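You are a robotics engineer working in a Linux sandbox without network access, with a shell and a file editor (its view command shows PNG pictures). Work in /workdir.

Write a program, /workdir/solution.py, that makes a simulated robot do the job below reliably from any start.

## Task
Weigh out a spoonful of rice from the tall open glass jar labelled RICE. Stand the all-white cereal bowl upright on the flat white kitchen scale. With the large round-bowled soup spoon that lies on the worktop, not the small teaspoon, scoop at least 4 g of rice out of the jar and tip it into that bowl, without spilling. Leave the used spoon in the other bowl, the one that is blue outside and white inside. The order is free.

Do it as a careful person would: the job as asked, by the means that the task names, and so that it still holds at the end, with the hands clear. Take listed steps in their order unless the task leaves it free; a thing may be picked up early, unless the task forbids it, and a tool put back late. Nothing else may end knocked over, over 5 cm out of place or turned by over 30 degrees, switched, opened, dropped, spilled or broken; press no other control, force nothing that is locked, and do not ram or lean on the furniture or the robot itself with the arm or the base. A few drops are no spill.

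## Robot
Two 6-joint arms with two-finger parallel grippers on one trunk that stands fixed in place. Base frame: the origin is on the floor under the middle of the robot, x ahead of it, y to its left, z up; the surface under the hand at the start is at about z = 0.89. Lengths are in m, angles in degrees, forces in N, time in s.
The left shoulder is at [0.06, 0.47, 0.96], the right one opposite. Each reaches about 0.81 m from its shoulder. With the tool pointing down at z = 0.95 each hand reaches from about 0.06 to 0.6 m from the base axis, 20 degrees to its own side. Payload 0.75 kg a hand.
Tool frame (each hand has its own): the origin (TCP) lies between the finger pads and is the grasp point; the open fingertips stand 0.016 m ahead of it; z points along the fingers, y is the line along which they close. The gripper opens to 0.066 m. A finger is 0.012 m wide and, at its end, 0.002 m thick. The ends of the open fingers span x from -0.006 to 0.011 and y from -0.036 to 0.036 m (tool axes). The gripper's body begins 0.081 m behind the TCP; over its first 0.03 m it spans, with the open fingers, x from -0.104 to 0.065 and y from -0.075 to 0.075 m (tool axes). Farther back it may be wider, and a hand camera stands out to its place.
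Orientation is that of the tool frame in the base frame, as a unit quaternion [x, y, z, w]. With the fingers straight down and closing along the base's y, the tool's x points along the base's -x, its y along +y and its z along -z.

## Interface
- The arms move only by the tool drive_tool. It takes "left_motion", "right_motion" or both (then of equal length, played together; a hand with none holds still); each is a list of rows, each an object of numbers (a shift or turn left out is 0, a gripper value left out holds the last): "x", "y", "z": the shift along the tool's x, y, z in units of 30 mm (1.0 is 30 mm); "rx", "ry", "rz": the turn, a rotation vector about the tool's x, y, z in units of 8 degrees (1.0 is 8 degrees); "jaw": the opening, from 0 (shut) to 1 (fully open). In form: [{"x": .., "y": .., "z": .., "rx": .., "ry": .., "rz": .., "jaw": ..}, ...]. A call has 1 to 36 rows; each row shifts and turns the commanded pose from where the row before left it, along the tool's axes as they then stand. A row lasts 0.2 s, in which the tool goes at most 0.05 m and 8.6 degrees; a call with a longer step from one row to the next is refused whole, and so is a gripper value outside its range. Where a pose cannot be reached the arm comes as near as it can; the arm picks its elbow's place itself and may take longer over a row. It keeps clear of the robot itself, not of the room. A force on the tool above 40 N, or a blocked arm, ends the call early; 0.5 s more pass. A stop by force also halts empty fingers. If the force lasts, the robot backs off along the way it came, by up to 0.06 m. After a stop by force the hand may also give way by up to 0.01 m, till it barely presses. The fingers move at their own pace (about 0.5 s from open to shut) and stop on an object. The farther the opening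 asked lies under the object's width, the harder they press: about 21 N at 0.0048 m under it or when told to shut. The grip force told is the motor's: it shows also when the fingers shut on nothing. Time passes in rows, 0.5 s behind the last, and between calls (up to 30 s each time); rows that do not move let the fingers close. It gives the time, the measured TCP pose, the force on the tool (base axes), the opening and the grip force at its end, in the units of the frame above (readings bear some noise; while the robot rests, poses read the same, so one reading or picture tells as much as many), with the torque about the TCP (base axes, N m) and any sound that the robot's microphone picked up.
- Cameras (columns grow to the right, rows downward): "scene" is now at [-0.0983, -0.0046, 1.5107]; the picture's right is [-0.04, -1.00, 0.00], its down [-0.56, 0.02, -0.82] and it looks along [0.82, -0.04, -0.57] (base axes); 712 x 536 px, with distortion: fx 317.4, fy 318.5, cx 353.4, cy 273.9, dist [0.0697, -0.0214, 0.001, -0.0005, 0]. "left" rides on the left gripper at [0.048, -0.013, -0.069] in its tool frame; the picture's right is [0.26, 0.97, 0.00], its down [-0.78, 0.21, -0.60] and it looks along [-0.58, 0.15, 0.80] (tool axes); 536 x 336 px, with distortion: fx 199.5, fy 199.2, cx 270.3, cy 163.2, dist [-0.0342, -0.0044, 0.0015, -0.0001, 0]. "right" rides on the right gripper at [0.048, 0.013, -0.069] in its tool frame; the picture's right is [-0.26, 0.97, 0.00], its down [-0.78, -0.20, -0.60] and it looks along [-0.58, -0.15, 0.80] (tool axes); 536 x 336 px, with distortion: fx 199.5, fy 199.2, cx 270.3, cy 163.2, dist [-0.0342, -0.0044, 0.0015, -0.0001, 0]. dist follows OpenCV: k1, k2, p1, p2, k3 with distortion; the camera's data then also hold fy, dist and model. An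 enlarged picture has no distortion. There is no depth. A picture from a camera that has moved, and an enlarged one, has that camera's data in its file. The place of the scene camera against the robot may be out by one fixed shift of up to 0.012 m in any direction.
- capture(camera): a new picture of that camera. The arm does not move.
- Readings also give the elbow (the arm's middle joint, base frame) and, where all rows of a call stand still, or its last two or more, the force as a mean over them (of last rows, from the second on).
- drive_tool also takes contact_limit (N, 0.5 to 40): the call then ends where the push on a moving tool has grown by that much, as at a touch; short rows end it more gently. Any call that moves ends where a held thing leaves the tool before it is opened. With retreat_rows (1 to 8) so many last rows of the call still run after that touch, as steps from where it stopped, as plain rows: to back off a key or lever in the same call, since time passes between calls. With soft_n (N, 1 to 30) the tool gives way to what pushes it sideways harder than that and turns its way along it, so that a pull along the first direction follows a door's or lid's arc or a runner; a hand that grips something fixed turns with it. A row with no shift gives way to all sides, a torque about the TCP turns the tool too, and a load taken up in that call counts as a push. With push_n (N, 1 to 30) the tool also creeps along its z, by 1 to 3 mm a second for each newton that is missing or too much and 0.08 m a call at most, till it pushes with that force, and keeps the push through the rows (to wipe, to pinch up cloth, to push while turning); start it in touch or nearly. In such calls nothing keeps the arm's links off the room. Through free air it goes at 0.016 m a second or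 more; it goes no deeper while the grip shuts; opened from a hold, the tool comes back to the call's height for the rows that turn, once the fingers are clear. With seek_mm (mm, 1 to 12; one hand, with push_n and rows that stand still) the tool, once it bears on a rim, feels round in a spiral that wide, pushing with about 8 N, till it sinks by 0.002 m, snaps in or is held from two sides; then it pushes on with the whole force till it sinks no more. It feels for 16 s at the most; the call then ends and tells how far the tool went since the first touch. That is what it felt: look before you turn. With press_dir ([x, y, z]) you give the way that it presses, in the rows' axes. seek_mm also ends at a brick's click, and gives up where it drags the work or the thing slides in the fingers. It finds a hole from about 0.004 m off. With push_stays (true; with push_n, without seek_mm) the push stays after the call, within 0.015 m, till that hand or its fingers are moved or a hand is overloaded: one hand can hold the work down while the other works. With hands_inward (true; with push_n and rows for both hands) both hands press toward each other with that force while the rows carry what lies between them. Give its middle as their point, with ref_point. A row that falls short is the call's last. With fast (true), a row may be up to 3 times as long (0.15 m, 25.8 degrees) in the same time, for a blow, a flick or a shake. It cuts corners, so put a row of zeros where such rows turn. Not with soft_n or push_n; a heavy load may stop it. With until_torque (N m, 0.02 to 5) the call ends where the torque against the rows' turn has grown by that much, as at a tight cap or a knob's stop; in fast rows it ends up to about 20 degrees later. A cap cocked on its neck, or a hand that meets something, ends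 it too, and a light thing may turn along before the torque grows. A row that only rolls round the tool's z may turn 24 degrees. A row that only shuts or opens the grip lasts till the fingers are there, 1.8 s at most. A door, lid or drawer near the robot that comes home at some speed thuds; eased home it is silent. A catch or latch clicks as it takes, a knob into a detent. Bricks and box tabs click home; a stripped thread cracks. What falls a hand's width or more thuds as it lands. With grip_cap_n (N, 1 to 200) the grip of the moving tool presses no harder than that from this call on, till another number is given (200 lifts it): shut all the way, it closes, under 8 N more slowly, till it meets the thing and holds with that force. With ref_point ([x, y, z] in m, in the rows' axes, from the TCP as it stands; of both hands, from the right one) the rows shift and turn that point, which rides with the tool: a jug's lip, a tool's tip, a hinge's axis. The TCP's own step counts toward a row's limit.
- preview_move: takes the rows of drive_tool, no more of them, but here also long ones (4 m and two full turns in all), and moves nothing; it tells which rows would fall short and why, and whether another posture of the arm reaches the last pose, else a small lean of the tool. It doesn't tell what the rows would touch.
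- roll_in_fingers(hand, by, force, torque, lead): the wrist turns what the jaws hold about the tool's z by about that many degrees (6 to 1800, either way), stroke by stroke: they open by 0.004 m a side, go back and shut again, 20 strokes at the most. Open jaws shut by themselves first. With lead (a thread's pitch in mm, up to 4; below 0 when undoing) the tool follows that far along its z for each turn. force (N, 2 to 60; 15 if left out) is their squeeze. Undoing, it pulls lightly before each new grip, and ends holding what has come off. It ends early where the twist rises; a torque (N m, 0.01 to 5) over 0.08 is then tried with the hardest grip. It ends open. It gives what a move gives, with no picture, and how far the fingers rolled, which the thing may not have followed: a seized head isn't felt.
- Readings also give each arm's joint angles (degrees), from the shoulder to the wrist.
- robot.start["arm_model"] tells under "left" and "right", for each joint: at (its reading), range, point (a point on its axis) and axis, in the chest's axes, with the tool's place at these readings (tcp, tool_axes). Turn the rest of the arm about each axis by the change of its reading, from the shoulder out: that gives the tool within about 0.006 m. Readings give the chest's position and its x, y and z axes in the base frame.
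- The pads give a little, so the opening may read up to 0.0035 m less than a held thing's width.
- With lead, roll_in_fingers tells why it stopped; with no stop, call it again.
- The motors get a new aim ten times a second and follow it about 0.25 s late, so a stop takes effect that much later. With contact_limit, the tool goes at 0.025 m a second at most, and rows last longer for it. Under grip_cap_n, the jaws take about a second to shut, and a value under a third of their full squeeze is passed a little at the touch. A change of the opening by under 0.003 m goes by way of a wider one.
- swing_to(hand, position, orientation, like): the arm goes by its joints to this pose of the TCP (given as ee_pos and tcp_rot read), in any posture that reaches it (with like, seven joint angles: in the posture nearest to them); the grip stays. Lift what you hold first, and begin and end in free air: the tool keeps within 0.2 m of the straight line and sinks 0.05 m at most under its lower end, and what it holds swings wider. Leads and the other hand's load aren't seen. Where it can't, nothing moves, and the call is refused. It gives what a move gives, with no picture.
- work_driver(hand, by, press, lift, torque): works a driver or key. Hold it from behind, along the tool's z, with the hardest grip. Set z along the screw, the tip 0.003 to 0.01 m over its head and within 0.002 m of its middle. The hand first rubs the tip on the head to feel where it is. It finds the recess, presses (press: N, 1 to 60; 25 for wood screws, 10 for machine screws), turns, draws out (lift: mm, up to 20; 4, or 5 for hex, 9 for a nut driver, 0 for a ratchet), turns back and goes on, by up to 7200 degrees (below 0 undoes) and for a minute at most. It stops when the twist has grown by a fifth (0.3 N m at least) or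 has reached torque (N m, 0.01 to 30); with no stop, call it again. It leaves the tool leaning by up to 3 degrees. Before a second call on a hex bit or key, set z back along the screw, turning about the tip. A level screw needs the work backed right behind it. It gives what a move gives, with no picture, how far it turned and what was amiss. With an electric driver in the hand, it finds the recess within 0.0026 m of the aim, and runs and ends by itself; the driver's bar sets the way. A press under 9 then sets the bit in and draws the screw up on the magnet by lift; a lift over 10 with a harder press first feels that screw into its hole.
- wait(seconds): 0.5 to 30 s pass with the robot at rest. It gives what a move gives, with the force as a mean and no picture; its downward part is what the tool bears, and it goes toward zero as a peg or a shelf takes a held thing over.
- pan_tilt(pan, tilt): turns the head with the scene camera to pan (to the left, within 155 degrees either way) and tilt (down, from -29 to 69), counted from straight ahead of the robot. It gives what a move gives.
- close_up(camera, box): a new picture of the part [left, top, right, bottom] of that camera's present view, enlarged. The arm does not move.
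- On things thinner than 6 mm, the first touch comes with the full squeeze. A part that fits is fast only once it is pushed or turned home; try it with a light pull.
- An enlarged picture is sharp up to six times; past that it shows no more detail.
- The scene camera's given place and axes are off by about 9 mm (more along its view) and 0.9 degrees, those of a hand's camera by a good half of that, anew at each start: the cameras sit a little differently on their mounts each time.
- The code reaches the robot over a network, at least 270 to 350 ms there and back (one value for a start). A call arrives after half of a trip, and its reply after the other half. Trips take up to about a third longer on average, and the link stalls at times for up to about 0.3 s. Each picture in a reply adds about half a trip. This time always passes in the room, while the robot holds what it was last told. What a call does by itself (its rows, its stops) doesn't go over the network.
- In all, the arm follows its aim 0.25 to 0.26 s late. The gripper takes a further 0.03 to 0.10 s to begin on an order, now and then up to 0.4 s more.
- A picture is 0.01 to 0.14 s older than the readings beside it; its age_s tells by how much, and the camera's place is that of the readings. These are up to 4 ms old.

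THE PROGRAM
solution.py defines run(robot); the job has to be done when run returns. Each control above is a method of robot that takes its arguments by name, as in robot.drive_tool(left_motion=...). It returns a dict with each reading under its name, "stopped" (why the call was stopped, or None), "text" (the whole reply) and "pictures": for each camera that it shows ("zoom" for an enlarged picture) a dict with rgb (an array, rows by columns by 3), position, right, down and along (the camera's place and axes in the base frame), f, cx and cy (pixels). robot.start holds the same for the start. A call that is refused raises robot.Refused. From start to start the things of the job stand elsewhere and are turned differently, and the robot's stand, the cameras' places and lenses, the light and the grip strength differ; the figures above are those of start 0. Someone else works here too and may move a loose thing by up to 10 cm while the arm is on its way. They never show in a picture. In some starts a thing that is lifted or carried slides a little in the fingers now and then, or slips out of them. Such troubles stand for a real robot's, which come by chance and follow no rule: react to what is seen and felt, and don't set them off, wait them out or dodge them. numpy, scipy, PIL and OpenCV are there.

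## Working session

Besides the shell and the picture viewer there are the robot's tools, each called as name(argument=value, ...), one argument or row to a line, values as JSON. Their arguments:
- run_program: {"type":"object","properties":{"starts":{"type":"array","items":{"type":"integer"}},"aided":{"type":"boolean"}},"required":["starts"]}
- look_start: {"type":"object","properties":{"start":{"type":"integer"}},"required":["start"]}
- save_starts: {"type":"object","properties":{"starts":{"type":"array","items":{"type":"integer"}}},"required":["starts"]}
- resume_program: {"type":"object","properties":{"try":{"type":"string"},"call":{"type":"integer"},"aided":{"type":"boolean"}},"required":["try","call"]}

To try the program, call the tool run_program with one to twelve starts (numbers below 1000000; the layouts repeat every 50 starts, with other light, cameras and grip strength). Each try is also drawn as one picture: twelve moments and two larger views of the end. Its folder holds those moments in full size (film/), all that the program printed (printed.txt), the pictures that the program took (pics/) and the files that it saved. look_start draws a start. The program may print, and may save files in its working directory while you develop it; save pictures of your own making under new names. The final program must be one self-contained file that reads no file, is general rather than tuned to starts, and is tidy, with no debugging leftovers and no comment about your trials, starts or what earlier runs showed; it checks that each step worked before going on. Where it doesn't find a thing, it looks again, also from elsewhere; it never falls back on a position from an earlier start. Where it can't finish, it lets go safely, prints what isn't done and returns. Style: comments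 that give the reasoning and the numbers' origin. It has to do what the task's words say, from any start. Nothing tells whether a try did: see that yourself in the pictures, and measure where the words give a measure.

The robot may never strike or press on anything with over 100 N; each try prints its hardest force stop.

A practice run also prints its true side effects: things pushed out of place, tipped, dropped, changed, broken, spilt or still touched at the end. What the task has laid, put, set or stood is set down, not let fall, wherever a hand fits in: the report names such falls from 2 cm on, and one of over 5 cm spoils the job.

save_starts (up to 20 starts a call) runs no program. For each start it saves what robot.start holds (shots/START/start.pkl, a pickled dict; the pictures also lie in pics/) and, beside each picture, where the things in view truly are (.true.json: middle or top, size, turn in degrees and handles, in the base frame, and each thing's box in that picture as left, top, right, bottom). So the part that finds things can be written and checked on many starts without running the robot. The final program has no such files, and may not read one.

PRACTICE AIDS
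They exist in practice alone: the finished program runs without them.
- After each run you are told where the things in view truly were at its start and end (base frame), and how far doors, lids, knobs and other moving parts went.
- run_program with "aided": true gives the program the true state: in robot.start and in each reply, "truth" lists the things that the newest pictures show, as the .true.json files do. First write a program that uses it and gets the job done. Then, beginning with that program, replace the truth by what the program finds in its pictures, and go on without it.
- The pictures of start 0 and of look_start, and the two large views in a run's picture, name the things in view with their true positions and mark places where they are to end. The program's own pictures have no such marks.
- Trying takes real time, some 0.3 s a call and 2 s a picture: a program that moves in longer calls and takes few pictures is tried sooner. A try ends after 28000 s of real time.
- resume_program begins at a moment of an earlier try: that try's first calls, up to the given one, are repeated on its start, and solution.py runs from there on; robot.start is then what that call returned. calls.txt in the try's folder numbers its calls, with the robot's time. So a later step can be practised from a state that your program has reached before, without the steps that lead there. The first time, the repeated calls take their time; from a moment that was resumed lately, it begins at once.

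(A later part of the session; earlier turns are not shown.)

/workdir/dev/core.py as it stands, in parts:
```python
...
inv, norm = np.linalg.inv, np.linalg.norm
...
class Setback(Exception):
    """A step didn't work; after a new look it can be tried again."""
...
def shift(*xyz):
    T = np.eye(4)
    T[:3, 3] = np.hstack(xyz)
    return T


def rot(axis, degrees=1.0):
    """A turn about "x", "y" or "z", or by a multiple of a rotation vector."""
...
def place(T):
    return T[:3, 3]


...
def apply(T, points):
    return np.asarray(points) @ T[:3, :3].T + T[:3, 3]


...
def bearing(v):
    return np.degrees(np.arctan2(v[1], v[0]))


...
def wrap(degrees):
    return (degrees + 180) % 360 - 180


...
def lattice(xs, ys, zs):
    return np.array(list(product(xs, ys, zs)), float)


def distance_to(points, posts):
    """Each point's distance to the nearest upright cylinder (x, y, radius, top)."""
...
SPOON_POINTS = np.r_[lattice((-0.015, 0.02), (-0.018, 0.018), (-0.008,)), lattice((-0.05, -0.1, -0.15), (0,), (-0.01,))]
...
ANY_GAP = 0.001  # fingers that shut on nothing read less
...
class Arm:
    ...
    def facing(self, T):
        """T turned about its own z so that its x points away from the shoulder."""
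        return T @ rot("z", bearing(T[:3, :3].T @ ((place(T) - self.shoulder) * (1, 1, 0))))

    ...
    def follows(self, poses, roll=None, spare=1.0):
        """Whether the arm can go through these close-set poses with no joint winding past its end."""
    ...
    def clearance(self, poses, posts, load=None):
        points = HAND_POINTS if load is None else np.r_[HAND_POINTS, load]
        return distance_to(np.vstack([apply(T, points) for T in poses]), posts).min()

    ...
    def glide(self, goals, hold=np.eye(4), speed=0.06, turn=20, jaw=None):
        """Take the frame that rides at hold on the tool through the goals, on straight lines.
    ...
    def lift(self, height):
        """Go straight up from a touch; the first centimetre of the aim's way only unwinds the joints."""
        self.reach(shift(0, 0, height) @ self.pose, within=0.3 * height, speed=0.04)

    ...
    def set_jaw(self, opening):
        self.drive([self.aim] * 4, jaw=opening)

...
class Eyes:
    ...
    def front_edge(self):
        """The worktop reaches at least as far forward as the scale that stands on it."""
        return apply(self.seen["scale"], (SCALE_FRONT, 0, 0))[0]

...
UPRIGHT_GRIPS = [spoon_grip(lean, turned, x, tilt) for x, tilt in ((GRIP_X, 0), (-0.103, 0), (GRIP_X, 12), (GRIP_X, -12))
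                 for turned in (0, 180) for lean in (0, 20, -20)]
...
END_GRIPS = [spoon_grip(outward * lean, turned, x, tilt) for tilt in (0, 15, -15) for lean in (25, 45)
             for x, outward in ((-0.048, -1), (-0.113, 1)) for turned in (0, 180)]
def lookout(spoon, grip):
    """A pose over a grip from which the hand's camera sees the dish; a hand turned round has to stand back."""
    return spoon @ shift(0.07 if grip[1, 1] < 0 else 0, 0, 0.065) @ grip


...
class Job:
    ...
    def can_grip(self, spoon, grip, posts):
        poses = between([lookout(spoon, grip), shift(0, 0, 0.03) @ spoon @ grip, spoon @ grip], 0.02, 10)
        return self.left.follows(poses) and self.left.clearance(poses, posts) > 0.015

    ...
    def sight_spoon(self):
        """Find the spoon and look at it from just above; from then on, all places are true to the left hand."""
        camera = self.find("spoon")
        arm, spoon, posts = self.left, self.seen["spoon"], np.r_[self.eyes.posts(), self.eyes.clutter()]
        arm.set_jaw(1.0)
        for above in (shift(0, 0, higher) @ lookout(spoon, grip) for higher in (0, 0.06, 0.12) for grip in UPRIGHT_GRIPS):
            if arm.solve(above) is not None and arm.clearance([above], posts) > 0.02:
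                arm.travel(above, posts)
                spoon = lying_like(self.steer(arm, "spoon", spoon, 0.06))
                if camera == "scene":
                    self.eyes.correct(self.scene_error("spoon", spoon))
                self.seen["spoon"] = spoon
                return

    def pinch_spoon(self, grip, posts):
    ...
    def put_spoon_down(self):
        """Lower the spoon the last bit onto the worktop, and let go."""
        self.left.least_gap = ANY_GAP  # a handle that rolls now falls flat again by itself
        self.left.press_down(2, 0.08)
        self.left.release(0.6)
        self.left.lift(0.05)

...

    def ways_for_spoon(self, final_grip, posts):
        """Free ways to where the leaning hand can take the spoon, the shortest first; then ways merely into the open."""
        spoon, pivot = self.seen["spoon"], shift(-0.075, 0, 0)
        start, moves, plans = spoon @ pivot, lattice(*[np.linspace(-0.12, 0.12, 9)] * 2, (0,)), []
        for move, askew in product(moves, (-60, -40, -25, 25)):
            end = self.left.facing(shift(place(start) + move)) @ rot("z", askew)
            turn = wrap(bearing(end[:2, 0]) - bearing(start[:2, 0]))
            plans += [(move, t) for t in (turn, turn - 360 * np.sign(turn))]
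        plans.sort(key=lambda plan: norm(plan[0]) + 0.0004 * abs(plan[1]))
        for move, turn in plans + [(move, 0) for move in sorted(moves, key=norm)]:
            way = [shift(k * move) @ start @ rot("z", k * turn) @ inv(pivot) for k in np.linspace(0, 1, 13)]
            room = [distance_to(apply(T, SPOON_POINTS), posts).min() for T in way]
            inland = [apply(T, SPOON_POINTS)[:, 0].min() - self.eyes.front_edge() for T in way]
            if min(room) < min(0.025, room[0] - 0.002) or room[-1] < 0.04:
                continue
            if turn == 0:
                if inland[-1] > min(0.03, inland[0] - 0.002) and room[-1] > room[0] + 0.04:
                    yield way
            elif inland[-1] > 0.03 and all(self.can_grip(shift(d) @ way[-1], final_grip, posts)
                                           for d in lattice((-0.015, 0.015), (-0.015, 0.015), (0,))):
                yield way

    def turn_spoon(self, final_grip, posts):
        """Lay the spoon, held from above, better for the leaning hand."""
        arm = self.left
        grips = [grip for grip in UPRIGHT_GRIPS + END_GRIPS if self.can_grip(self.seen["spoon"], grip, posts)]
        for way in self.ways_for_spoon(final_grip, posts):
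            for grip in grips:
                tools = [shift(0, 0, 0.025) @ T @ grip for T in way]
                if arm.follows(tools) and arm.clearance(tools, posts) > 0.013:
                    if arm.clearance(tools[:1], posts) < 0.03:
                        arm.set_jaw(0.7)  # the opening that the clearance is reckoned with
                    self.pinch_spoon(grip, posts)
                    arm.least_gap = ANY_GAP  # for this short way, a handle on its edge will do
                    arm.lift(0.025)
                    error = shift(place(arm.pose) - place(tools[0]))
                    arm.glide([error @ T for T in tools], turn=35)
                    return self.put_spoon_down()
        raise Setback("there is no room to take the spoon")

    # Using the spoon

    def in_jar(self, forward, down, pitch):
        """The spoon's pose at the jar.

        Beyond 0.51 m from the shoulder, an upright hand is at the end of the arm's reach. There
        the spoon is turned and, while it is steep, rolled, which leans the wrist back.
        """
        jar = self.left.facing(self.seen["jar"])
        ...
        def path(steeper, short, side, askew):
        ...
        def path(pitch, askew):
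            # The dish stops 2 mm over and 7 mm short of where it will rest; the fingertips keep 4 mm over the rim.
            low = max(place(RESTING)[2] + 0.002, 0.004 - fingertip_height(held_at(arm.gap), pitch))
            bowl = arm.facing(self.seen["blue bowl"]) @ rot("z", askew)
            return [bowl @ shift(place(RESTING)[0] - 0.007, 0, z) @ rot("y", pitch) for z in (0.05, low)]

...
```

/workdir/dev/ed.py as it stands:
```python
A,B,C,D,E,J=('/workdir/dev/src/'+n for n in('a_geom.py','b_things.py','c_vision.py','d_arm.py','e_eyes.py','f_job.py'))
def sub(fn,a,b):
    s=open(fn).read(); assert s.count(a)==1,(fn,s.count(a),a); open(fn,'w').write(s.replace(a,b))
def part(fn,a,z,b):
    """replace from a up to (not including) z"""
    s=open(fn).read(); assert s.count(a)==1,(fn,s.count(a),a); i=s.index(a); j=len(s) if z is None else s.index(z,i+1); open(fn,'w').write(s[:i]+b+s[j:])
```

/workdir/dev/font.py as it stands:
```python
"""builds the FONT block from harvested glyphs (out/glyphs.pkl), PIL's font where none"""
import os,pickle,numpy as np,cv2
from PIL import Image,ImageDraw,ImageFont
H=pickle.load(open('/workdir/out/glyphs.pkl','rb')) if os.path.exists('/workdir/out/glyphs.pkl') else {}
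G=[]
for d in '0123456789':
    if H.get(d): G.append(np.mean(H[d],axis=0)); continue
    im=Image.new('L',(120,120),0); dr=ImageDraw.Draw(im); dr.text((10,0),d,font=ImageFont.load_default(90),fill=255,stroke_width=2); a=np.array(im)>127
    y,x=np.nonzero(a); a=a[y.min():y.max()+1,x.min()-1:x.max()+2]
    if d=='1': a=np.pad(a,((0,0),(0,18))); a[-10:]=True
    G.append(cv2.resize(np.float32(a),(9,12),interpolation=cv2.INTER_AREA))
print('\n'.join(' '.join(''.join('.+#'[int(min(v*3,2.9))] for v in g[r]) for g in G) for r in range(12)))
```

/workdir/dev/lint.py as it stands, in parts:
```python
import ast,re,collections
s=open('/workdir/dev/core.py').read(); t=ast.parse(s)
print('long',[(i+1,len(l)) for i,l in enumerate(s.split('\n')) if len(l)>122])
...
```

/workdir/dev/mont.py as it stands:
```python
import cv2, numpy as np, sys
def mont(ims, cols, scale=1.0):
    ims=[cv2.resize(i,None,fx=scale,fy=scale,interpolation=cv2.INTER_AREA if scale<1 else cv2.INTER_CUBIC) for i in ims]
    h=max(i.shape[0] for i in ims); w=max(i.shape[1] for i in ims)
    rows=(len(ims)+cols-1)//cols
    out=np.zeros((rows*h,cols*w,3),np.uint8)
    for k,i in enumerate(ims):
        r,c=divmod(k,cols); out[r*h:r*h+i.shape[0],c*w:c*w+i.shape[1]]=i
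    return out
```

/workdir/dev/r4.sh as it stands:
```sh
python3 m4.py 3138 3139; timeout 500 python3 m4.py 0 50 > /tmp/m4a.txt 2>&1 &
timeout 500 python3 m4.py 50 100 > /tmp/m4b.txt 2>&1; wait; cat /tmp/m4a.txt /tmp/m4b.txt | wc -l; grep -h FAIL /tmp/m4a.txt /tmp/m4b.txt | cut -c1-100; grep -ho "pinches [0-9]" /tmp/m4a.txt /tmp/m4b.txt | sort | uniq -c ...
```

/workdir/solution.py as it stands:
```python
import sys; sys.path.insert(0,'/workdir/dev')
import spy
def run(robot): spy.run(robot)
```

```bash
cd /workdir; grep -n "take_spoon" runs/053_start3138/log.txt | sed 's/carry_on\/take_spoon\///' | cut -c1-230 | head -60; cd dev; cat fv.py | head -30
```

```text
21:F16 take_spoon/sight_spoon/find/search spoon_shape ['scene'] sup 0.71 0.48 0.48 0.47 at [317.8 153.6 903.5] moved [-152.2 -146.4    0. ] err [ 7.7 -4.4 -0.8] rot [13.   0.7  1.2] 0.6s
22:F17 take_spoon/sight_spoon/find/search spoon_shape ['scene'] sup 0.89 0.86 0.86 0.86 at [304.4 148.5 922.6] moved [-13.3  -5.1  19.1] err [-5.6 -9.5 18.3] rot [-2.5 -0.3  0.2] 0.2s
24:  [27] t=195 take_spoon/sight_spoon/set_jaw/drive left [ 271.9  602.  1194.8] q[-42. -25.  90.  13. 101. -38.] F[ 2.7 -1.  -3.4] gap 66.0  
25:  [28] t=198 take_spoon/sight_spoon/travel/swing left [334.7 161.2 975.4] q[ 54.   1. 108. -16.  53.  74.] F[0.6 0.9 6.7] gap 66.0  
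26:F18 take_spoon/sight_spoon/steer spoon_shape ['left'] sup 0.66 0.65 0.65 0.65 at [315.5 157.7 898.8] moved [-2.4  4.6 -4.7] err [ 5.5 -0.3 -5.4] rot [8.3 2.9 1.1] 0.7s
28:  [30] t=202 take_spoon/turn_spoon/set_jaw/drive left [333.8 160.5 974.1] q[ 55.   1. 109. -16.  52.  74.] F[ 1.9 -2.   6. ] gap 46.2  
29:  [31] t=203 take_spoon/turn_spoon/pinch_spoon/travel/swing left [ 329.8  165.2 1029.9] q[ 55.  -7. 109. -16.  52.  74.] F[ 4.1 -8.8 -2.6] gap 46.2  
30:  [32] t=206 take_spoon/turn_spoon/pinch_spoon/travel/swing left [344.8 164.4 959.8] q[ 67.  14. 103. -49.  73. -89.] F[-2.4 11.3  0.2] gap 46.2  
31:F19 take_spoon/turn_spoon/pinch_spoon spoon_shape ['left'] sup 0.67 0.66 0.66 0.66 at [315.4 158.8 910.2] moved [-0.   1.1  6.7] err [5.4 0.8 5.9] rot [ 0.8 -2.8 -0.8] 0.4s
32:  [34] t=209 take_spoon/turn_spoon/pinch_spoon/glide/drive left [346.2 163.1 930.3] q[ 67.  17. 106. -51.  69. -86.] F[ 1.  -2.2  5.9] gap 39.9  
33:  [35] t=210 take_spoon/turn_spoon/pinch_spoon/reach/glide/drive left [345.9 161.2 910.7] q[ 68.  19. 107. -53.  67. -82.] F[ 0.5 -2.9  5.9] gap 39.9  
34:  [36] t=213 take_spoon/turn_spoon/pinch_spoon/close_on_handle/press_down/drive left [345.8 160.9 908.3] q[ 68.  19. 108. -54.  66. -81.] F[-2.7  2.7  8.6] gap 39.0  
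35:  [37] t=216 take_spoon/turn_spoon/pinch_spoon/close_on_handle/press_down/drive left [345.8 160.8 908.3] q[ 68.  19. 108. -54.  66. -81.] F[-2.5  3.3 10.9] gap 39.0  
36:  [38] t=217 take_spoon/turn_spoon/pinch_spoon/close_on_handle/drive left [345.9 161.1 908.7] q[ 68.  19. 108. -54.  66. -82.] F[-3.9  6.4  2. ] gap 39.7  
37:  [39] t=219 take_spoon/turn_spoon/pinch_spoon/close_on_handle/grip/set_jaw/drive left [345.5 161.2 908.3] q[ 68.  19. 108. -53.  66. -82.] F[-0.3  0.2  0.6] gap 4.8  
38:  [40] t=221 take_spoon/turn_spoon/lift/reach/glide/drive left [344.2 161.1 930.5] q[ 68.  17. 106. -51.  69. -86.] F[ 1.4 -0.7 -9.9] gap 4.8  
39:  [41] t=224 take_spoon/turn_spoon/glide/drive left [347.4 220.7 934.7] q[ 64.   8. 118. -54.  65. -83.] F[  6.2 -13.4  -3.3] gap 4.8  
40:  [42] t=227 take_spoon/turn_spoon/put_spoon_down/press_down/drive left [347.8 221.9 932. ] q[ 63.   8. 119. -55.  64. -82.] F[ 1.  -6.   2.4] gap 4.8  
41:  [43] t=230 take_spoon/turn_spoon/put_spoon_down/press_down/drive left [348.2 221.7 924.4] q[ 63.   9. 120. -56.  62. -79.] F[-0.9 -2.3  5.3] gap 4.8  
42:  [44] t=232 take_spoon/turn_spoon/put_spoon_down/press_down/drive left [348.  221.6 913.3] q[ 63.  10. 120. -57.  61. -78.] F[-1.  -0.7  6.1] gap 4.8  
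43:  [45] t=235 take_spoon/turn_spoon/put_spoon_down/press_down/drive left [348.5 221.8 908. ] q[ 63.  11. 121. -58.  60. -76.] F[-1.4 -2.1  6.9] gap 4.8  
44:  [46] t=238 take_spoon/turn_spoon/put_spoon_down/press_down/drive left [348.8 221.8 908. ] q[ 63.  11. 121. -58.  60. -76.] F[-2.2  0.6  9. ] gap 4.8  
45:  [47] t=241 take_spoon/turn_spoon/put_spoon_down/release/set_jaw/drive left [348.8 221.8 908.2] q[ 63.  11. 121. -58.  61. -76.] F[-2.1  5.6 -1. ] gap 39.8  
46:  [48] t=243 take_spoon/turn_spoon/put_spoon_down/lift/reach/glide/drive left [347.8 222.8 943.5] q[ 63.   7. 117. -54.  66. -85.] F[  0.8  -0.6 -10.3] gap 39.8  
47:  [49] t=246 take_spoon/park/travel/swing left [ 273.7  603.2 1191.1] q[-42. -24.  90.  13. 101. -38.] F[ 3.2  0.5 -7.3] gap 39.8  
48:F20 take_spoon/sight_spoon/find/search spoon_shape ['scene'] sup 0.67 0.47 0.45 0.44 at [319.1 216.6 903.5] moved [-150.9  -83.4    0. ] err [ 4.6 -0.2 -0.8] rot [13.   0.7  1. ] 0.6s
49:F21 take_spoon/sight_spoon/find/search spoon_shape ['scene'] sup 0.95 0.94 0.93 0.93 at [304.4 209.4 923.6] moved [-14.6  -7.2  20.1] err [-10.   -7.4  19.3] rot [-3.4 -0.4 -0. ] 0.2s
51:  [53] t=251 take_spoon/sight_spoon/set_jaw/drive left [ 273.5  603.2 1191.9] q[-42. -24.  90.  13. 101. -38.] F[-1.5  1.4  1.6] gap 65.8  
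52:  [54] t=254 take_spoon/sight_spoon/travel/swing left [335.6 220.6 973. ] q[ 51.  -1. 110. -20.  63.  70.] F[ 1.6 -0.5  6.2] gap 65.8  
53:F22 take_spoon/sight_spoon/steer spoon_shape ['left'] sup 0.71 0.71 0.63 0.63 at [309.5 215.  911.1] moved [-9.2 -1.2  7.6] err [-4.9 -1.8  6.8] rot [-4.8  0.9 -1.2] 0.7s
55:  [56] t=257 take_spoon/turn_spoon/set_jaw/drive left [335.  220.5 970.5] q[ 52.  -1. 111. -20.  62.  71.] F[ 1.8 -0.1  3.7] gap 45.8  
56:  [57] t=261 take_spoon/turn_spoon/pinch_spoon/travel/swing left [ 382.   246.  1110.8] q[  29.    4.   76.   12.   96. -142.] F[-13.8   6.1 -10.4] gap 45.8  
57:  [58] t=262 take_spoon/turn_spoon/pinch_spoon/travel/swing left [406.7 232.2 969.8] q[  29.   24.   76.   12.   96. -142.] F[-13.6   6.7  -3.1] gap 45.8  
58:F23 take_spoon/turn_spoon/pinch_spoon spoon_shape ['left'] sup 0.50 0.49 0.40 0.39 at [311.7 218.9 907.6] moved [2.2 3.9 4.1] err [-2.8  2.1  3.3] rot [-0.7 -0.7 -1.7] 0.3s
59:  [60] t=264 take_spoon/turn_spoon/pinch_spoon/glide/drive left [413.9 236.2 937.5] q[  28.   26.   78.   12.   92. -144.] F[ 1.9 -1.9  6.2] gap 39.9  
60:  [61] t=266 take_spoon/turn_spoon/pinch_spoon/reach/glide/drive left [409.2 235.3 918.8] q[  28.   26.   82.   12.   87. -145.] F[-0.4  0.3  4.5] gap 39.9  
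61:  [62] t=269 take_spoon/turn_spoon/pinch_spoon/close_on_handle/press_down/drive left [408.8 235.2 908.4] q[  28.   27.   83.   12.   86. -145.] F[2.7 0.1 9. ] gap 39.2  
62:  [63] t=272 take_spoon/turn_spoon/pinch_spoon/close_on_handle/press_down/drive left [408.7 235.2 908.4] q[  28.   27.   83.   12.   86. -145.] F[2.9 0.5 9.5] gap 39.7  
63:  [64] t=273 take_spoon/turn_spoon/pinch_spoon/close_on_handle/drive left [408.3 235.5 908.6] q[  28.   27.   83.   12.   86. -145.] F[-3.   2.5 -1.5] gap 39.8  
64:  [65] t=274 take_spoon/turn_spoon/pinch_spoon/close_on_handle/grip/set_jaw/drive left [407.4 235.8 908.9] q[  28.   27.   83.   12.   86. -145.] F[-9.4  4.7  0.3] gap 8.4  
65:  [66] t=276 take_spoon/turn_spoon/lift/reach/glide/drive left [409.  235.  933.2] q[  28.   26.   80.   12.   91. -144.] F[  1.1  -0.5 -10.2] gap 8.0  
66:  [67] t=280 take_spoon/turn_spoon/glide/drive left [382.7 315.6 938.5] q[ 15.   1. 116.  23.  60. -86.] F[13.9 -4.2 -0.3] gap 8.0  
67:  [68] t=282 take_spoon/turn_spoon/put_spoon_down/press_down/drive left [382.9 316.2 933.1] q[ 15.   1. 117.  23.  58. -86.] F[ 9.7 -1.4  0.9] gap 8.0  
68:  [69] t=285 take_spoon/turn_spoon/put_spoon_down/press_down/drive left [382.4 316.8 927.7] q[ 15.   1. 118.  24.  56. -87.] F[ 4.1 -1.   4.6] gap 8.0  
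69:  [70] t=288 take_spoon/turn_spoon/put_spoon_down/press_down/drive left [383.1 316.4 922.5] q[ 15.   1. 119.  24.  55. -88.] F[0.2 0.5 5.8] gap 8.0  
70:  [71] t=291 take_spoon/turn_spoon/put_spoon_down/press_down/drive left [383.1 316.4 917. ] q[ 15.   2. 119.  24.  54. -88.] F[3.  0.3 5.4] gap 8.0  
71:  [72] t=294 take_spoon/turn_spoon/put_spoon_down/press_down/drive left [383.4 316.3 910.3] q[ 15.   2. 120.  25.  53. -89.] F[1.8 0.7 5.9] gap 8.0  
72:  [73] t=296 take_spoon/turn_spoon/put_spoon_down/press_down/drive left [383.7 316.  908.6] q[ 15.   3. 120.  25.  52. -89.] F[0.7 1.2 6.4] gap 8.0  
73:  [74] t=299 take_spoon/turn_spoon/put_spoon_down/release/set_jaw/drive left [384.7 316.2 909.2] q[ 15.   3. 120.  25.  52. -89.] F[ 3.7 -0.7  2. ] gap 39.2  
74:  [75] t=301 take_spoon/turn_spoon/put_spoon_down/lift/reach/glide/drive left [382.4 317.1 947.9] q[ 15.  -0. 115.  22.  61. -85.] F[ 1.9 -0.3 -9. ] gap 39.3  
75:  [76] t=304 take_spoon/park/travel/swing left [ 274.5  601.7 1190.7] q[-42. -25.  91.  14. 100. -38.] F[ 2.9  0.6 -7.1] gap 39.3  
76:F24 take_spoon/sight_spoon/find/search spoon_shape ['scene'] sup 0.70 0.56 0.56 0.51 at [374.1 216.4 903.5] moved [-95.9 -83.6   0. ] err [-9.9 -3.7 -0.8] rot [-13.    0.8  -0.4] 0.5s
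77:F25 take_spoon/sight_spoon/find/search spoon_shape ['scene'] sup 0.92 0.92 0.91 0.91 at [376.9 216.3 909.9] moved [ 2.7 -0.   6.4] err [-9.1 -3.7  5.6] rot [-3.2  0.4  0.3] 0.2s
79:  [80] t=308 take_spoon/sight_spoon/set_jaw/drive left [ 274.2  602.  1191.3] q[-42. -25.  90.  13. 100. -38.] F[-1.   2.5  1. ] gap 65.9  
80:  [81] t=311 take_spoon/sight_spoon/travel/swing left [381.8 296.8 971.2] q[ 28.   4. 103.  -0.  74. -61.] F[0.1 0.1 5.4] gap 65.9  
81:F26 take_spoon/sight_spoon/steer spoon_shape ['left'] sup 0.65 0.64 0.63 0.61 at [383.2 216.4 905.5] moved [ 1.  -2.2  2. ] err [-2.8 -3.7  1.2] rot [ 0.7 -4.1 -2.7] 0.6s
83:  [83] t=314 take_spoon/pinch_spoon/travel/swing left [385.  306.6 960.6] q[   4.    4.  117.   50.   69. -111.] F[13.9 -1.3 -2.1] gap 65.9  
84:F27 take_spoon/pinch_spoon spoon_shape ['left'] sup 0.53 0.53 0.40 0.39 at [384.3 213.6 903. ] moved [ 1.  -2.5 -0.5] err [-1.8 -6.5 -1.2] rot [ 0.4 -2.  -2. ] 0.3s
85:  [85] t=316 take_spoon/pinch_spoon/glide/drive left [386.  305.1 941.7] q[   4.    5.  121.   53.   64. -117.] F[1.7 2.2 6.2] gap 40.0  
86:  [86] t=318 take_spoon/pinch_spoon/reach/glide/drive left [385.4 303.2 919.2] q[   4.    8.  122.   54.   62. -119.] F[2.4 2.3 6. ] gap 40.0  
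"""python3 fv.py RUN fitnos [cols] [width]: draws logged fits"""
import sys,glob,pickle,core
from core import *
from mont import mont
def rundir(run):
    r,_,s=str(run).partition("_"); return glob.glob(f"/workdir/runs/{int(r):03d}_*{s}")[0]
def loadfit(run,n):
    d=rundir(run); F=pickle.load(open(f'{d}/fits/{n:03d}.pkl','rb')); F['views']=[]
    for p in F['pics']:
        p=dict(p); p['rgb']=cv2.imread(d+'/'+p['rgb'])[:,:,::-1]
        v=View(p,np.eye(4)); v.pose=p['pose']; v.eye=place(v.pose); F['views'].append(v)
    F['shape']=getattr(core,F['shape']); return F
def draw(view,shape,Ts,W=480,crop=True,colours=((255,255,0),(255,0,0),(0,255,0),(0,255,255)),text=''):
    uv=[view.pixels(apply(T,shape(apply(inv(T),view.eye))[:,:3])) for T in Ts]
    h,w=view.rgb.shape[:2]; lo,size=np.zeros(2),np.array([w,w*.75])
    if crop:
        a=np.clip(uv[0],0,(w,h)); s=max(np.ptp(a[:,0]),np.ptp(a[:,1])/.75,60)*1.35; size=np.array([s,s*.75]); lo=(a.min(0)+a.max(0))/2-size/2
    k=W/size[0]; im=cv2.warpAffine(view.rgb,np.array([[k,0,-lo[0]*k],[0,k,-lo[1]*k]]),(W,int(W*.75)),flags=cv2.INTER_CUBIC)
    for pts,c in zip(uv,colours):
        for u,v in (pts-lo)*k:
            if abs(u)<1e4 and abs(v)<1e4: cv2.circle(im,(int(u*16),int(v*16)),16,c,-1,cv2.LINE_AA,4)
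    cv2.putText(im,text,(4,14),0,.5,(0,255,255),1); return im
def show(ims,cols=4,name='a'): cv2.imwrite(f'/workdir/out/{name}.png',np.ascontiguousarray(mont(ims,cols)[:,:,::-1]))
if __name__=='__main__':
    ims=[]
    for n in eval(sys.argv[2]):
        F=loadfit(sys.argv[1],n)
        for v in F['views']: ims.append(draw(v,F['shape'],[F['res'][0][1]],int(sys.argv[4]) if len(sys.argv)>4 else 400,crop=len(sys.argv)<6,text=f"F{n} {F['res'][0][0]:.2f}"))
    show(ims,int(sys.argv[3]) if len(sys.argv)>3 else 4)
```

View /workdir/runs/053_start3138/film.png

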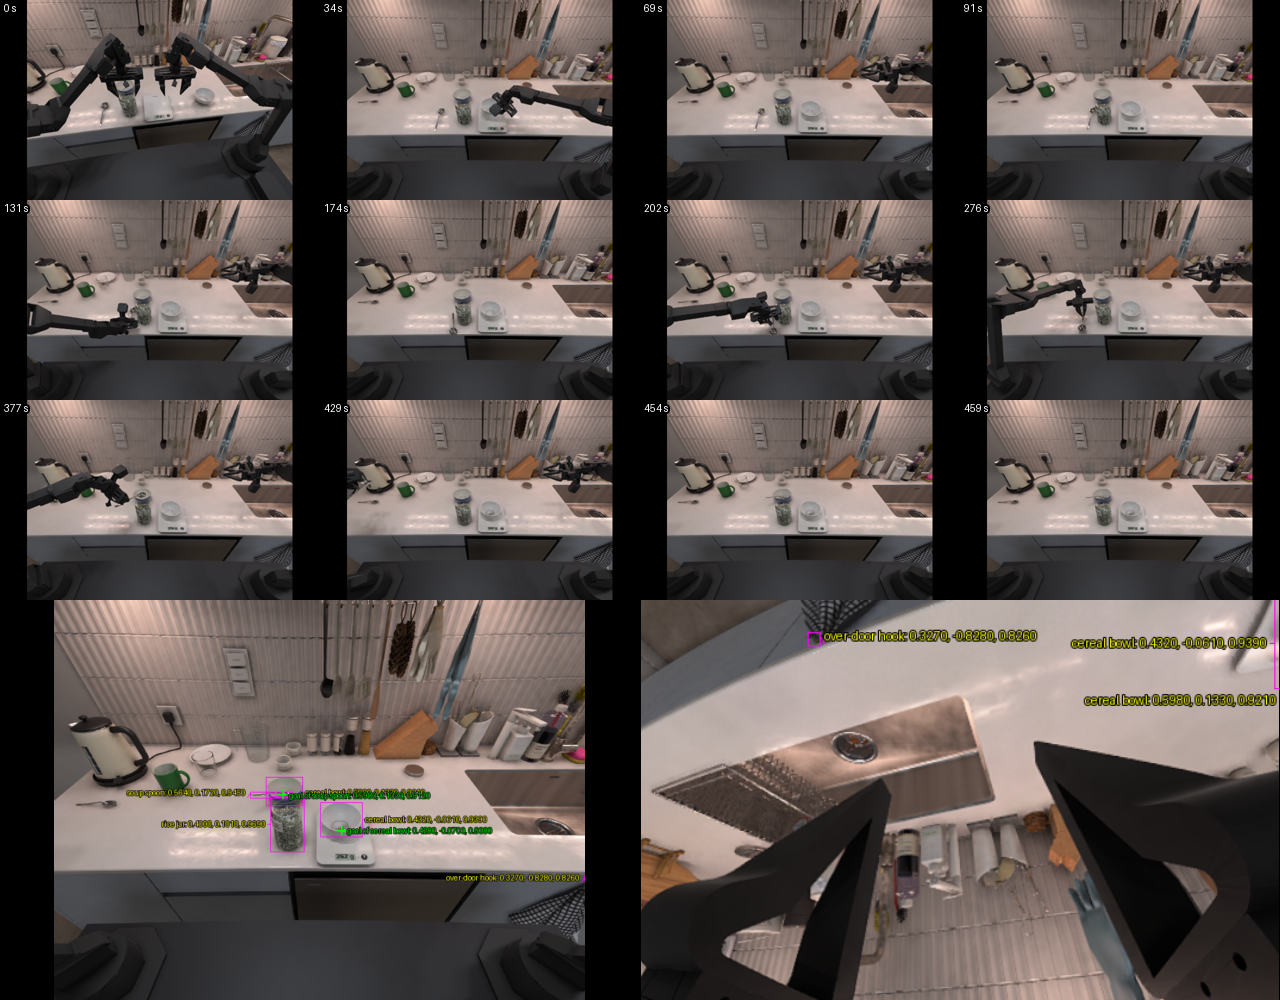

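```bash
cd /workdir/dev; cat > /tmp/e4.py <<'EOF'
import sys; sys.path.insert(0,'/workdir/dev')
from ed import *
part(J,"    def ways_for_spoon(self","    # Using the spoon",'''    def ways_for_spoon(self, final_grip, posts):
        """Free ways to where the leaning hand can take the spoon, shortest first; then straight ones into the open."""
        pivot = shift(-0.075, 0, 0)
        start, moves, plans = self.seen["spoon"] @ pivot, lattice(*[np.linspace(-0.12, 0.12, 9)] * 2, (0,)), []
        for move, askew in product(moves, (-60, -40, -25, 25)):
            end = self.left.facing(shift(place(start) + move)) @ rot("z", askew)
            turn = wrap(bearing(end[:2, 0]) - bearing(start[:2, 0]))
            plans += [(move, t) for t in (turn, turn - 360 * np.sign(turn))]
        plans.sort(key=lambda plan: norm(plan[0]) + 0.0004 * abs(plan[1]))
        for move, turn in plans + [(move, 0) for move in sorted(moves, key=norm)]:
            way = [shift(k * move) @ start @ rot("z", k * turn) @ inv(pivot) for k in np.linspace(0, 1, 13)]
            room = [distance_to(apply(T, SPOON_POINTS), posts).min() for T in way]
            off_edge = [apply(T, SPOON_POINTS)[:, 0].min() - self.eyes.front_edge() for T in way]
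            if min(room) < min(0.025, room[0] - 0.002) or room[-1] < 0.04:
                continue
            if turn == 0:
                if off_edge[-1] > min(0.03, off_edge[0] - 0.002) and room[-1] > room[0] + 0.04:
                    yield way
            elif off_edge[-1] > 0.03 and all(self.can_grip(shift(d) @ way[-1], final_grip, posts)
                                             for d in lattice((-0.015, 0.015), (-0.015, 0.015), (0,))):
                yield way

    def turn_spoon(self, final_grip, posts):
        """Take the spoon from above and lay it better for the leaning hand."""
        arm = self.left
        for grips, opening in ((UPRIGHT_GRIPS, 1.0), (END_GRIPS, 0.7)):  # wide open fingers would graze the jar
            grips = [grip for grip in grips if self.can_grip(self.seen["spoon"], grip, posts)]
            for way, grip in ((way, grip) for way in self.ways_for_spoon(final_grip, posts) for grip in grips):
                tools = [shift(0, 0, 0.025) @ T @ grip for T in way]
                if arm.follows(tools) and arm.clearance(tools, posts) > 0.013:
                    arm.set_jaw(opening)
                    self.pinch_spoon(grip, posts)
                    arm.least_gap = ANY_GAP  # for this short way, a handle on its edge will do
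                    arm.lift(0.025)
                    error = shift(place(arm.pose) - place(tools[0]))
                    arm.glide([error @ T for T in tools], turn=35)
                    return self.put_spoon_down()
        raise Setback("there is no room to take the spoon")

''')
sub(J,"        for above in (shift(0, 0, higher) @ lookout(spoon, grip) for higher in (0, 0.06, 0.12) for grip in UPRIGHT_GRIPS):\n","        for higher, grip in product((0, 0.06, 0.12), UPRIGHT_GRIPS):\n            above = shift(0, 0, higher) @ lookout(spoon, grip)\n")
EOF
python3 /tmp/e4.py && sh build.sh; python3 lint.py; python3 mock.py | sed 's/ t [0-9].*//; s/np.float64//g' > /tmp/new.txt; cp core.py /tmp/core_new.py; cat build.sh; cat src_v50/*.py > core.py; python3 mock.py | sed 's/ t [0-9].*//; s/np.float64//g' > /tmp/old.txt; sh build.sh; diff /tmp/old.txt /tmp/new.txt; grep -c ' ok ' /tmp/new.txt; sh r4.sh | tail -9
```

```text
long []
unused in display_shape {'eye'}
attr never read set()
blank runs [] trailing 0
[]
cd /workdir/dev; python3 font.py > font.txt; cat src/*.py | sed -e '/@@FONT@@/{r font.txt' -e 'd}' > core.py
0a1,50
> 0 ok pinches 3 [('lean', 0, (1.0), (-0.085)), ('lean', 52, (1.0), (-0.085)), 'tilt 0', 53, (0, 0.03, 1, 20), (26, -10)]
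> 1 ok pinches 2 [('lean', 46, (1.0), (-0.085)), 'tilt -0', 53, (0, 0.01, 1, 30), (31, 0)]
> 2 ok pinches 2 [('lean', 46, (1.0), (-0.085)), 'tilt 0', 53, (0, 0.01, 1, 40), (36, 0)]
> 3 ok pinches 2 [('lean', 46, (1.0), (-0.085)), 'tilt -0', 53, (0, 0.01, 1, 30), (36, 0)]
> 4 ok pinches 2 [('lean', 46, (1.0), (-0.085)), 'tilt -0', 53, (0, 0.01, 1, 30), (36, 0)]
> 5 ok pinches 3 [('lean', 0, (1.0), (-0.085)), ('lean', 46, (1.0), (-0.085)), 'tilt -0', 53, (0, 0.01, 1, 30), (36, -10)]
> 6 ok pinches 2 [('lean', 46, (1.0), (-0.085)), 'tilt -0', 53, (0, 0.01, 1, 20), (36, 0)]
> 7 ok pinches 2 [('lean', 46, (1.0), (-0.085)), 'tilt -0', 53, (0, 0.01, 1, 20), (36, 0)]
> 8 ok pinches 2 [('lean', 46, (1.0), (-0.085)), 'tilt -0', 53, (0, 0.03, 1, 40), (36, 0)]
> 9 ok pinches 2 [('lean', 46, (1.0), (-0.085)), 'tilt 0', 53, (0, 0.01, 1, 10), (31, -20)]
> 10 ok pinches 3 [('lean', 0, (-1.0), (-0.085)), ('lean', 46, (1.0), (-0.085)), 'tilt -0', 53, (0, 0.01, 1, 30), (36, 0)]
> 11 ok pinches 2 [('lean', 46, (1.0), (-0.085)), 'tilt -0', 53, (10, 0.01, 1, 30), (36, -10)]
> 12 ok pinches 3 [('lean', 0, (-1.0), (-0.085)), ('lean', 46, (1.0), (-0.085)), 'tilt -0', 53, (0, 0.01, 1, 30), (36, 0)]
> 13 ok pinches 2 [('lean', 46, (1.0), (-0.085)), 'tilt -0', 53, (0, 0.01, 1, 10), (36, -10)]
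> 14 ok pinches 2 [('lean', 46, (1.0), (-0.085)), 'tilt 0', 53, (0, 0.01, 1, 30), (36, 0)]
> 15 ok pinches 2 [('lean', 52, (1.0), (-0.085)), 'tilt -0', 53, (0, 0.01, 1, 30), (36, 0)]
> 16 ok pinches 3 [('lean', 0, (1.0), (-0.085)), ('lean', 46, (1.0), (-0.085)), 'tilt -0', 53, (0, 0.01, 1, 30), (36, 0)]
> 17 ok pinches 2 [('lean', 34, (1.0), (-0.085)), 'tilt -0', 53, (0, 0.01, 1, 20), (31, 0)]
> 18 ok pinches 2 [('lean', 46, (1.0), (-0.085)), 'tilt -0', 53, (0, 0.01, 1, 10), (31, 0)]
> 19 ok pinches 2 [('lean', 46, (1.0), (-0.085)), 'tilt -0', 53, (0, 0.01, 1, 20), (36, 0)]
> 20 ok pinches 2 [('lean', 46, (1.0), (-0.085)), 'tilt -0', 53, (0, 0.01, 1, 20), (36, 0)]
> 21 ok pinches 3 [('lean', 0, (1.0), (-0.085)), ('lean', 46, (1.0), (-0.085)), 'tilt -0', 53, (0, 0.03, 1, 40), (36, 0)]
> 22 ok pinches 2 [('lean', 46, (1.0), (-0.085)), 'tilt -0', 53, (0, 0.01, 1, 30), (36, 0)]
> 23 ok pinches 2 [('lean', 46, (1.0), (-0.085)), 'tilt -0', 53, (0, 0.01, 1, 10), (21, -20)]
> 24 ok pinches 2 [('lean', 40, (1.0), (-0.085)), 'tilt 1', 53, (0, 0.01, 1, 20), (31, -30)]
> 25 ok pinches 2 [('lean', 46, (1.0), (-0.085)), 'tilt -0', 53, (0, 0.01, 1, 30), (36, 0)]
> 26 ok pinches 2 [('lean', 46, (1.0), (-0.085)), 'tilt -0', 53, (0, 0.01, 1, 20), (36, 0)]
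> 27 ok pinches 2 [('lean', 34, (1.0), (-0.085)), 'tilt 0', 53, (0, 0.01, 1, 30), (31, 0)]
> 28 ok pinches 3 [('lean', 0, (1.0), (-0.085)), ('lean', 46, (1.0), (-0.085)), 'tilt -0', 53, (0, 0.01, 1, 30), (36, 0)]
> 29 ok pinches 2 [('lean', 46, (1.0), (-0.085)), 'tilt -0', 53, (0, 0.01, 1, 10), (36, 0)]
> 30 ok pinches 2 [('lean', 46, (1.0), (-0.085)), 'tilt -0', 53, (0, 0.01, 1, 20), (36, -30)]
> 31 ok pinches 2 [('lean', 46, (1.0), (-0.085)), 'tilt 0', 53, (0, 0.01, 1, 30), (36, 0)]
> 32 ok pinches 2 [('lean', 46, (1.0), (-0.085)), 'tilt -0', 53, (0, 0.01, 1, 30), (36, 0)]
> 33 ok pinches 2 [('lean', 46, (1.0), (-0.085)), 'tilt -0', 53, (10, 0.01, 1, 30), (36, 0)]
> 34 ok pinches 2 [('lean', 46, (1.0), (-0.085)), 'tilt -0', 53, (0, 0.01, 1, 20), (36, -10)]
> 35 ok pinches 2 [('lean', 46, (1.0), (-0.085)), 'tilt 1', 53, (0, 0.01, 1, 30), (26, 0)]
> 36 ok pinches 2 [('lean', 46, (1.0), (-0.085)), 'tilt -0', 53, (0, 0.01, 1, 30), (36, 0)]
> 37 ok pinches 3 [('lean', 0, (1.0), (-0.085)), ('lean', 46, (1.0), (-0.085)), 'tilt -0', 53, (0, 0.01, 1, 30), (36, 0)]
> 38 ok pinches 2 [('lean', 46, (1.0), (-0.085)), 'tilt -0', 53, (0, 0.01, 1, 30), (31, -10)]
> 39 ok pinches 3 [('lean', 0, (0.98), (-0.085)), ('lean', 46, (1.0), (-0.085)), 'tilt 0', 53, (0, 0.01, 1, 20), (36, 0)]
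> 40 ok pinches 2 [('lean', 46, (1.0), (-0.085)), 'tilt 0', 53, (0, 0.01, 1, 30), (31, 0)]
> 41 ok pinches 3 [('lean', -20, (1.0), (-0.103)), ('lean', 46, (1.0), (-0.085)), 'tilt 0', 53, (0, 0.01, 1, 20), (31, 0)]
> 42 ok pinches 3 [('lean', 0, (1.0), (-0.085)), ('lean', 46, (1.0), (-0.085)), 'tilt 0', 53, (0, 0.01, 1, 30), (36, 0)]
> 43 ok pinches 2 [('lean', 46, (1.0), (-0.085)), 'tilt -0', 53, (0, 0.01, 1, 30), (36, 0)]
> 44 ok pinches 2 [('lean', 46, (1.0), (-0.085)), 'tilt -0', 53, (0, 0.01, 1, 30), (36, 0)]
> 45 ok pinches 3 [('lean', 0, (1.0), (-0.085)), ('lean', 46, (1.0), (-0.085)), 'tilt -0', 53, (10, 0.01, -1, -30), (36, 0)]
> 46 ok pinches 2 [('lean', 46, (1.0), (-0.085)), 'tilt 0', 53, (0, 0.01, 1, 30), (36, 0)]
> 47 ok pinches 2 [('lean', 46, (1.0), (-0.085)), 'tilt -0', 53, (0, 0.01, 1, 40), (36, 0)]
> 48 ok pinches 2 [('lean', 34, (1.0), (-0.085)), 'tilt 1', 53, (0, 0.01, 1, 20), (36, -30)]
> 49 ok pinches 2 [('lean', 46, (1.0), (-0.085)), 'tilt -0', 53, (0, 0.01, 1, 40), (36, 0)]
50
81 gap 0.035 gripgap 0.042 yaw -19 | 31 FAIL there is no room to take the spoon ['take_spoon', 'turn
     13 pinches 0
     46 pinches 2
     37 pinches 3
      4 pinches 4
cpu 1
cpu 1
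cpu 2
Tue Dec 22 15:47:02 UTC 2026Traceback (most recent call last):
  File "/workdir/dev/mock.py", line 3, in <module>
    import core
  File "/workdir/dev/core.py", line 426, in <module>
    GLYPHS = [cv2.resize(np.float32([[".+#".find(c) for c in row] for row in FONT.split()[digit::10]]), (27, 36))
              ~~~~~~~~~~^^^^^^^^^^^^^^^^^^^^^^^^^^^^^^^^^^^^^^^^^^^^^^^^^^^^^^^^^^^^^^^^^^^^^^^^^^^^^^^^^^^^^^^^^
cv2.error: OpenCV(4.12.0) /io/opencv/modules/imgproc/src/resize.cpp:4208: error: (-215:Assertion failed) !ssize.empty() in function 'resize'
```

```bash
cd /workdir/dev; cp ../runs/052_start3131/solution.py core.py; python3 mock.py | sed 's/ t [0-9].*//; s/np.float64//g' > /tmp/old.txt; sh build.sh; wc -l < /tmp/old.txt; diff /tmp/old.txt /tmp/new.txt | head; cp -r src src_v54; cp core.py ../solution.py; cmp core.py /tmp/core_new.py
```

```text
50
42c42
< 41 ok pinches 3 [('lean', 0, (-1.0), (-0.085)), ('lean', 46, (1.0), (-0.085)), 'tilt -0', 53, (0, 0.01, 1, 20), (31, 0)]
---
> 41 ok pinches 3 [('lean', -20, (1.0), (-0.103)), ('lean', 46, (1.0), (-0.085)), 'tilt 0', 53, (0, 0.01, 1, 20), (31, 0)]
```

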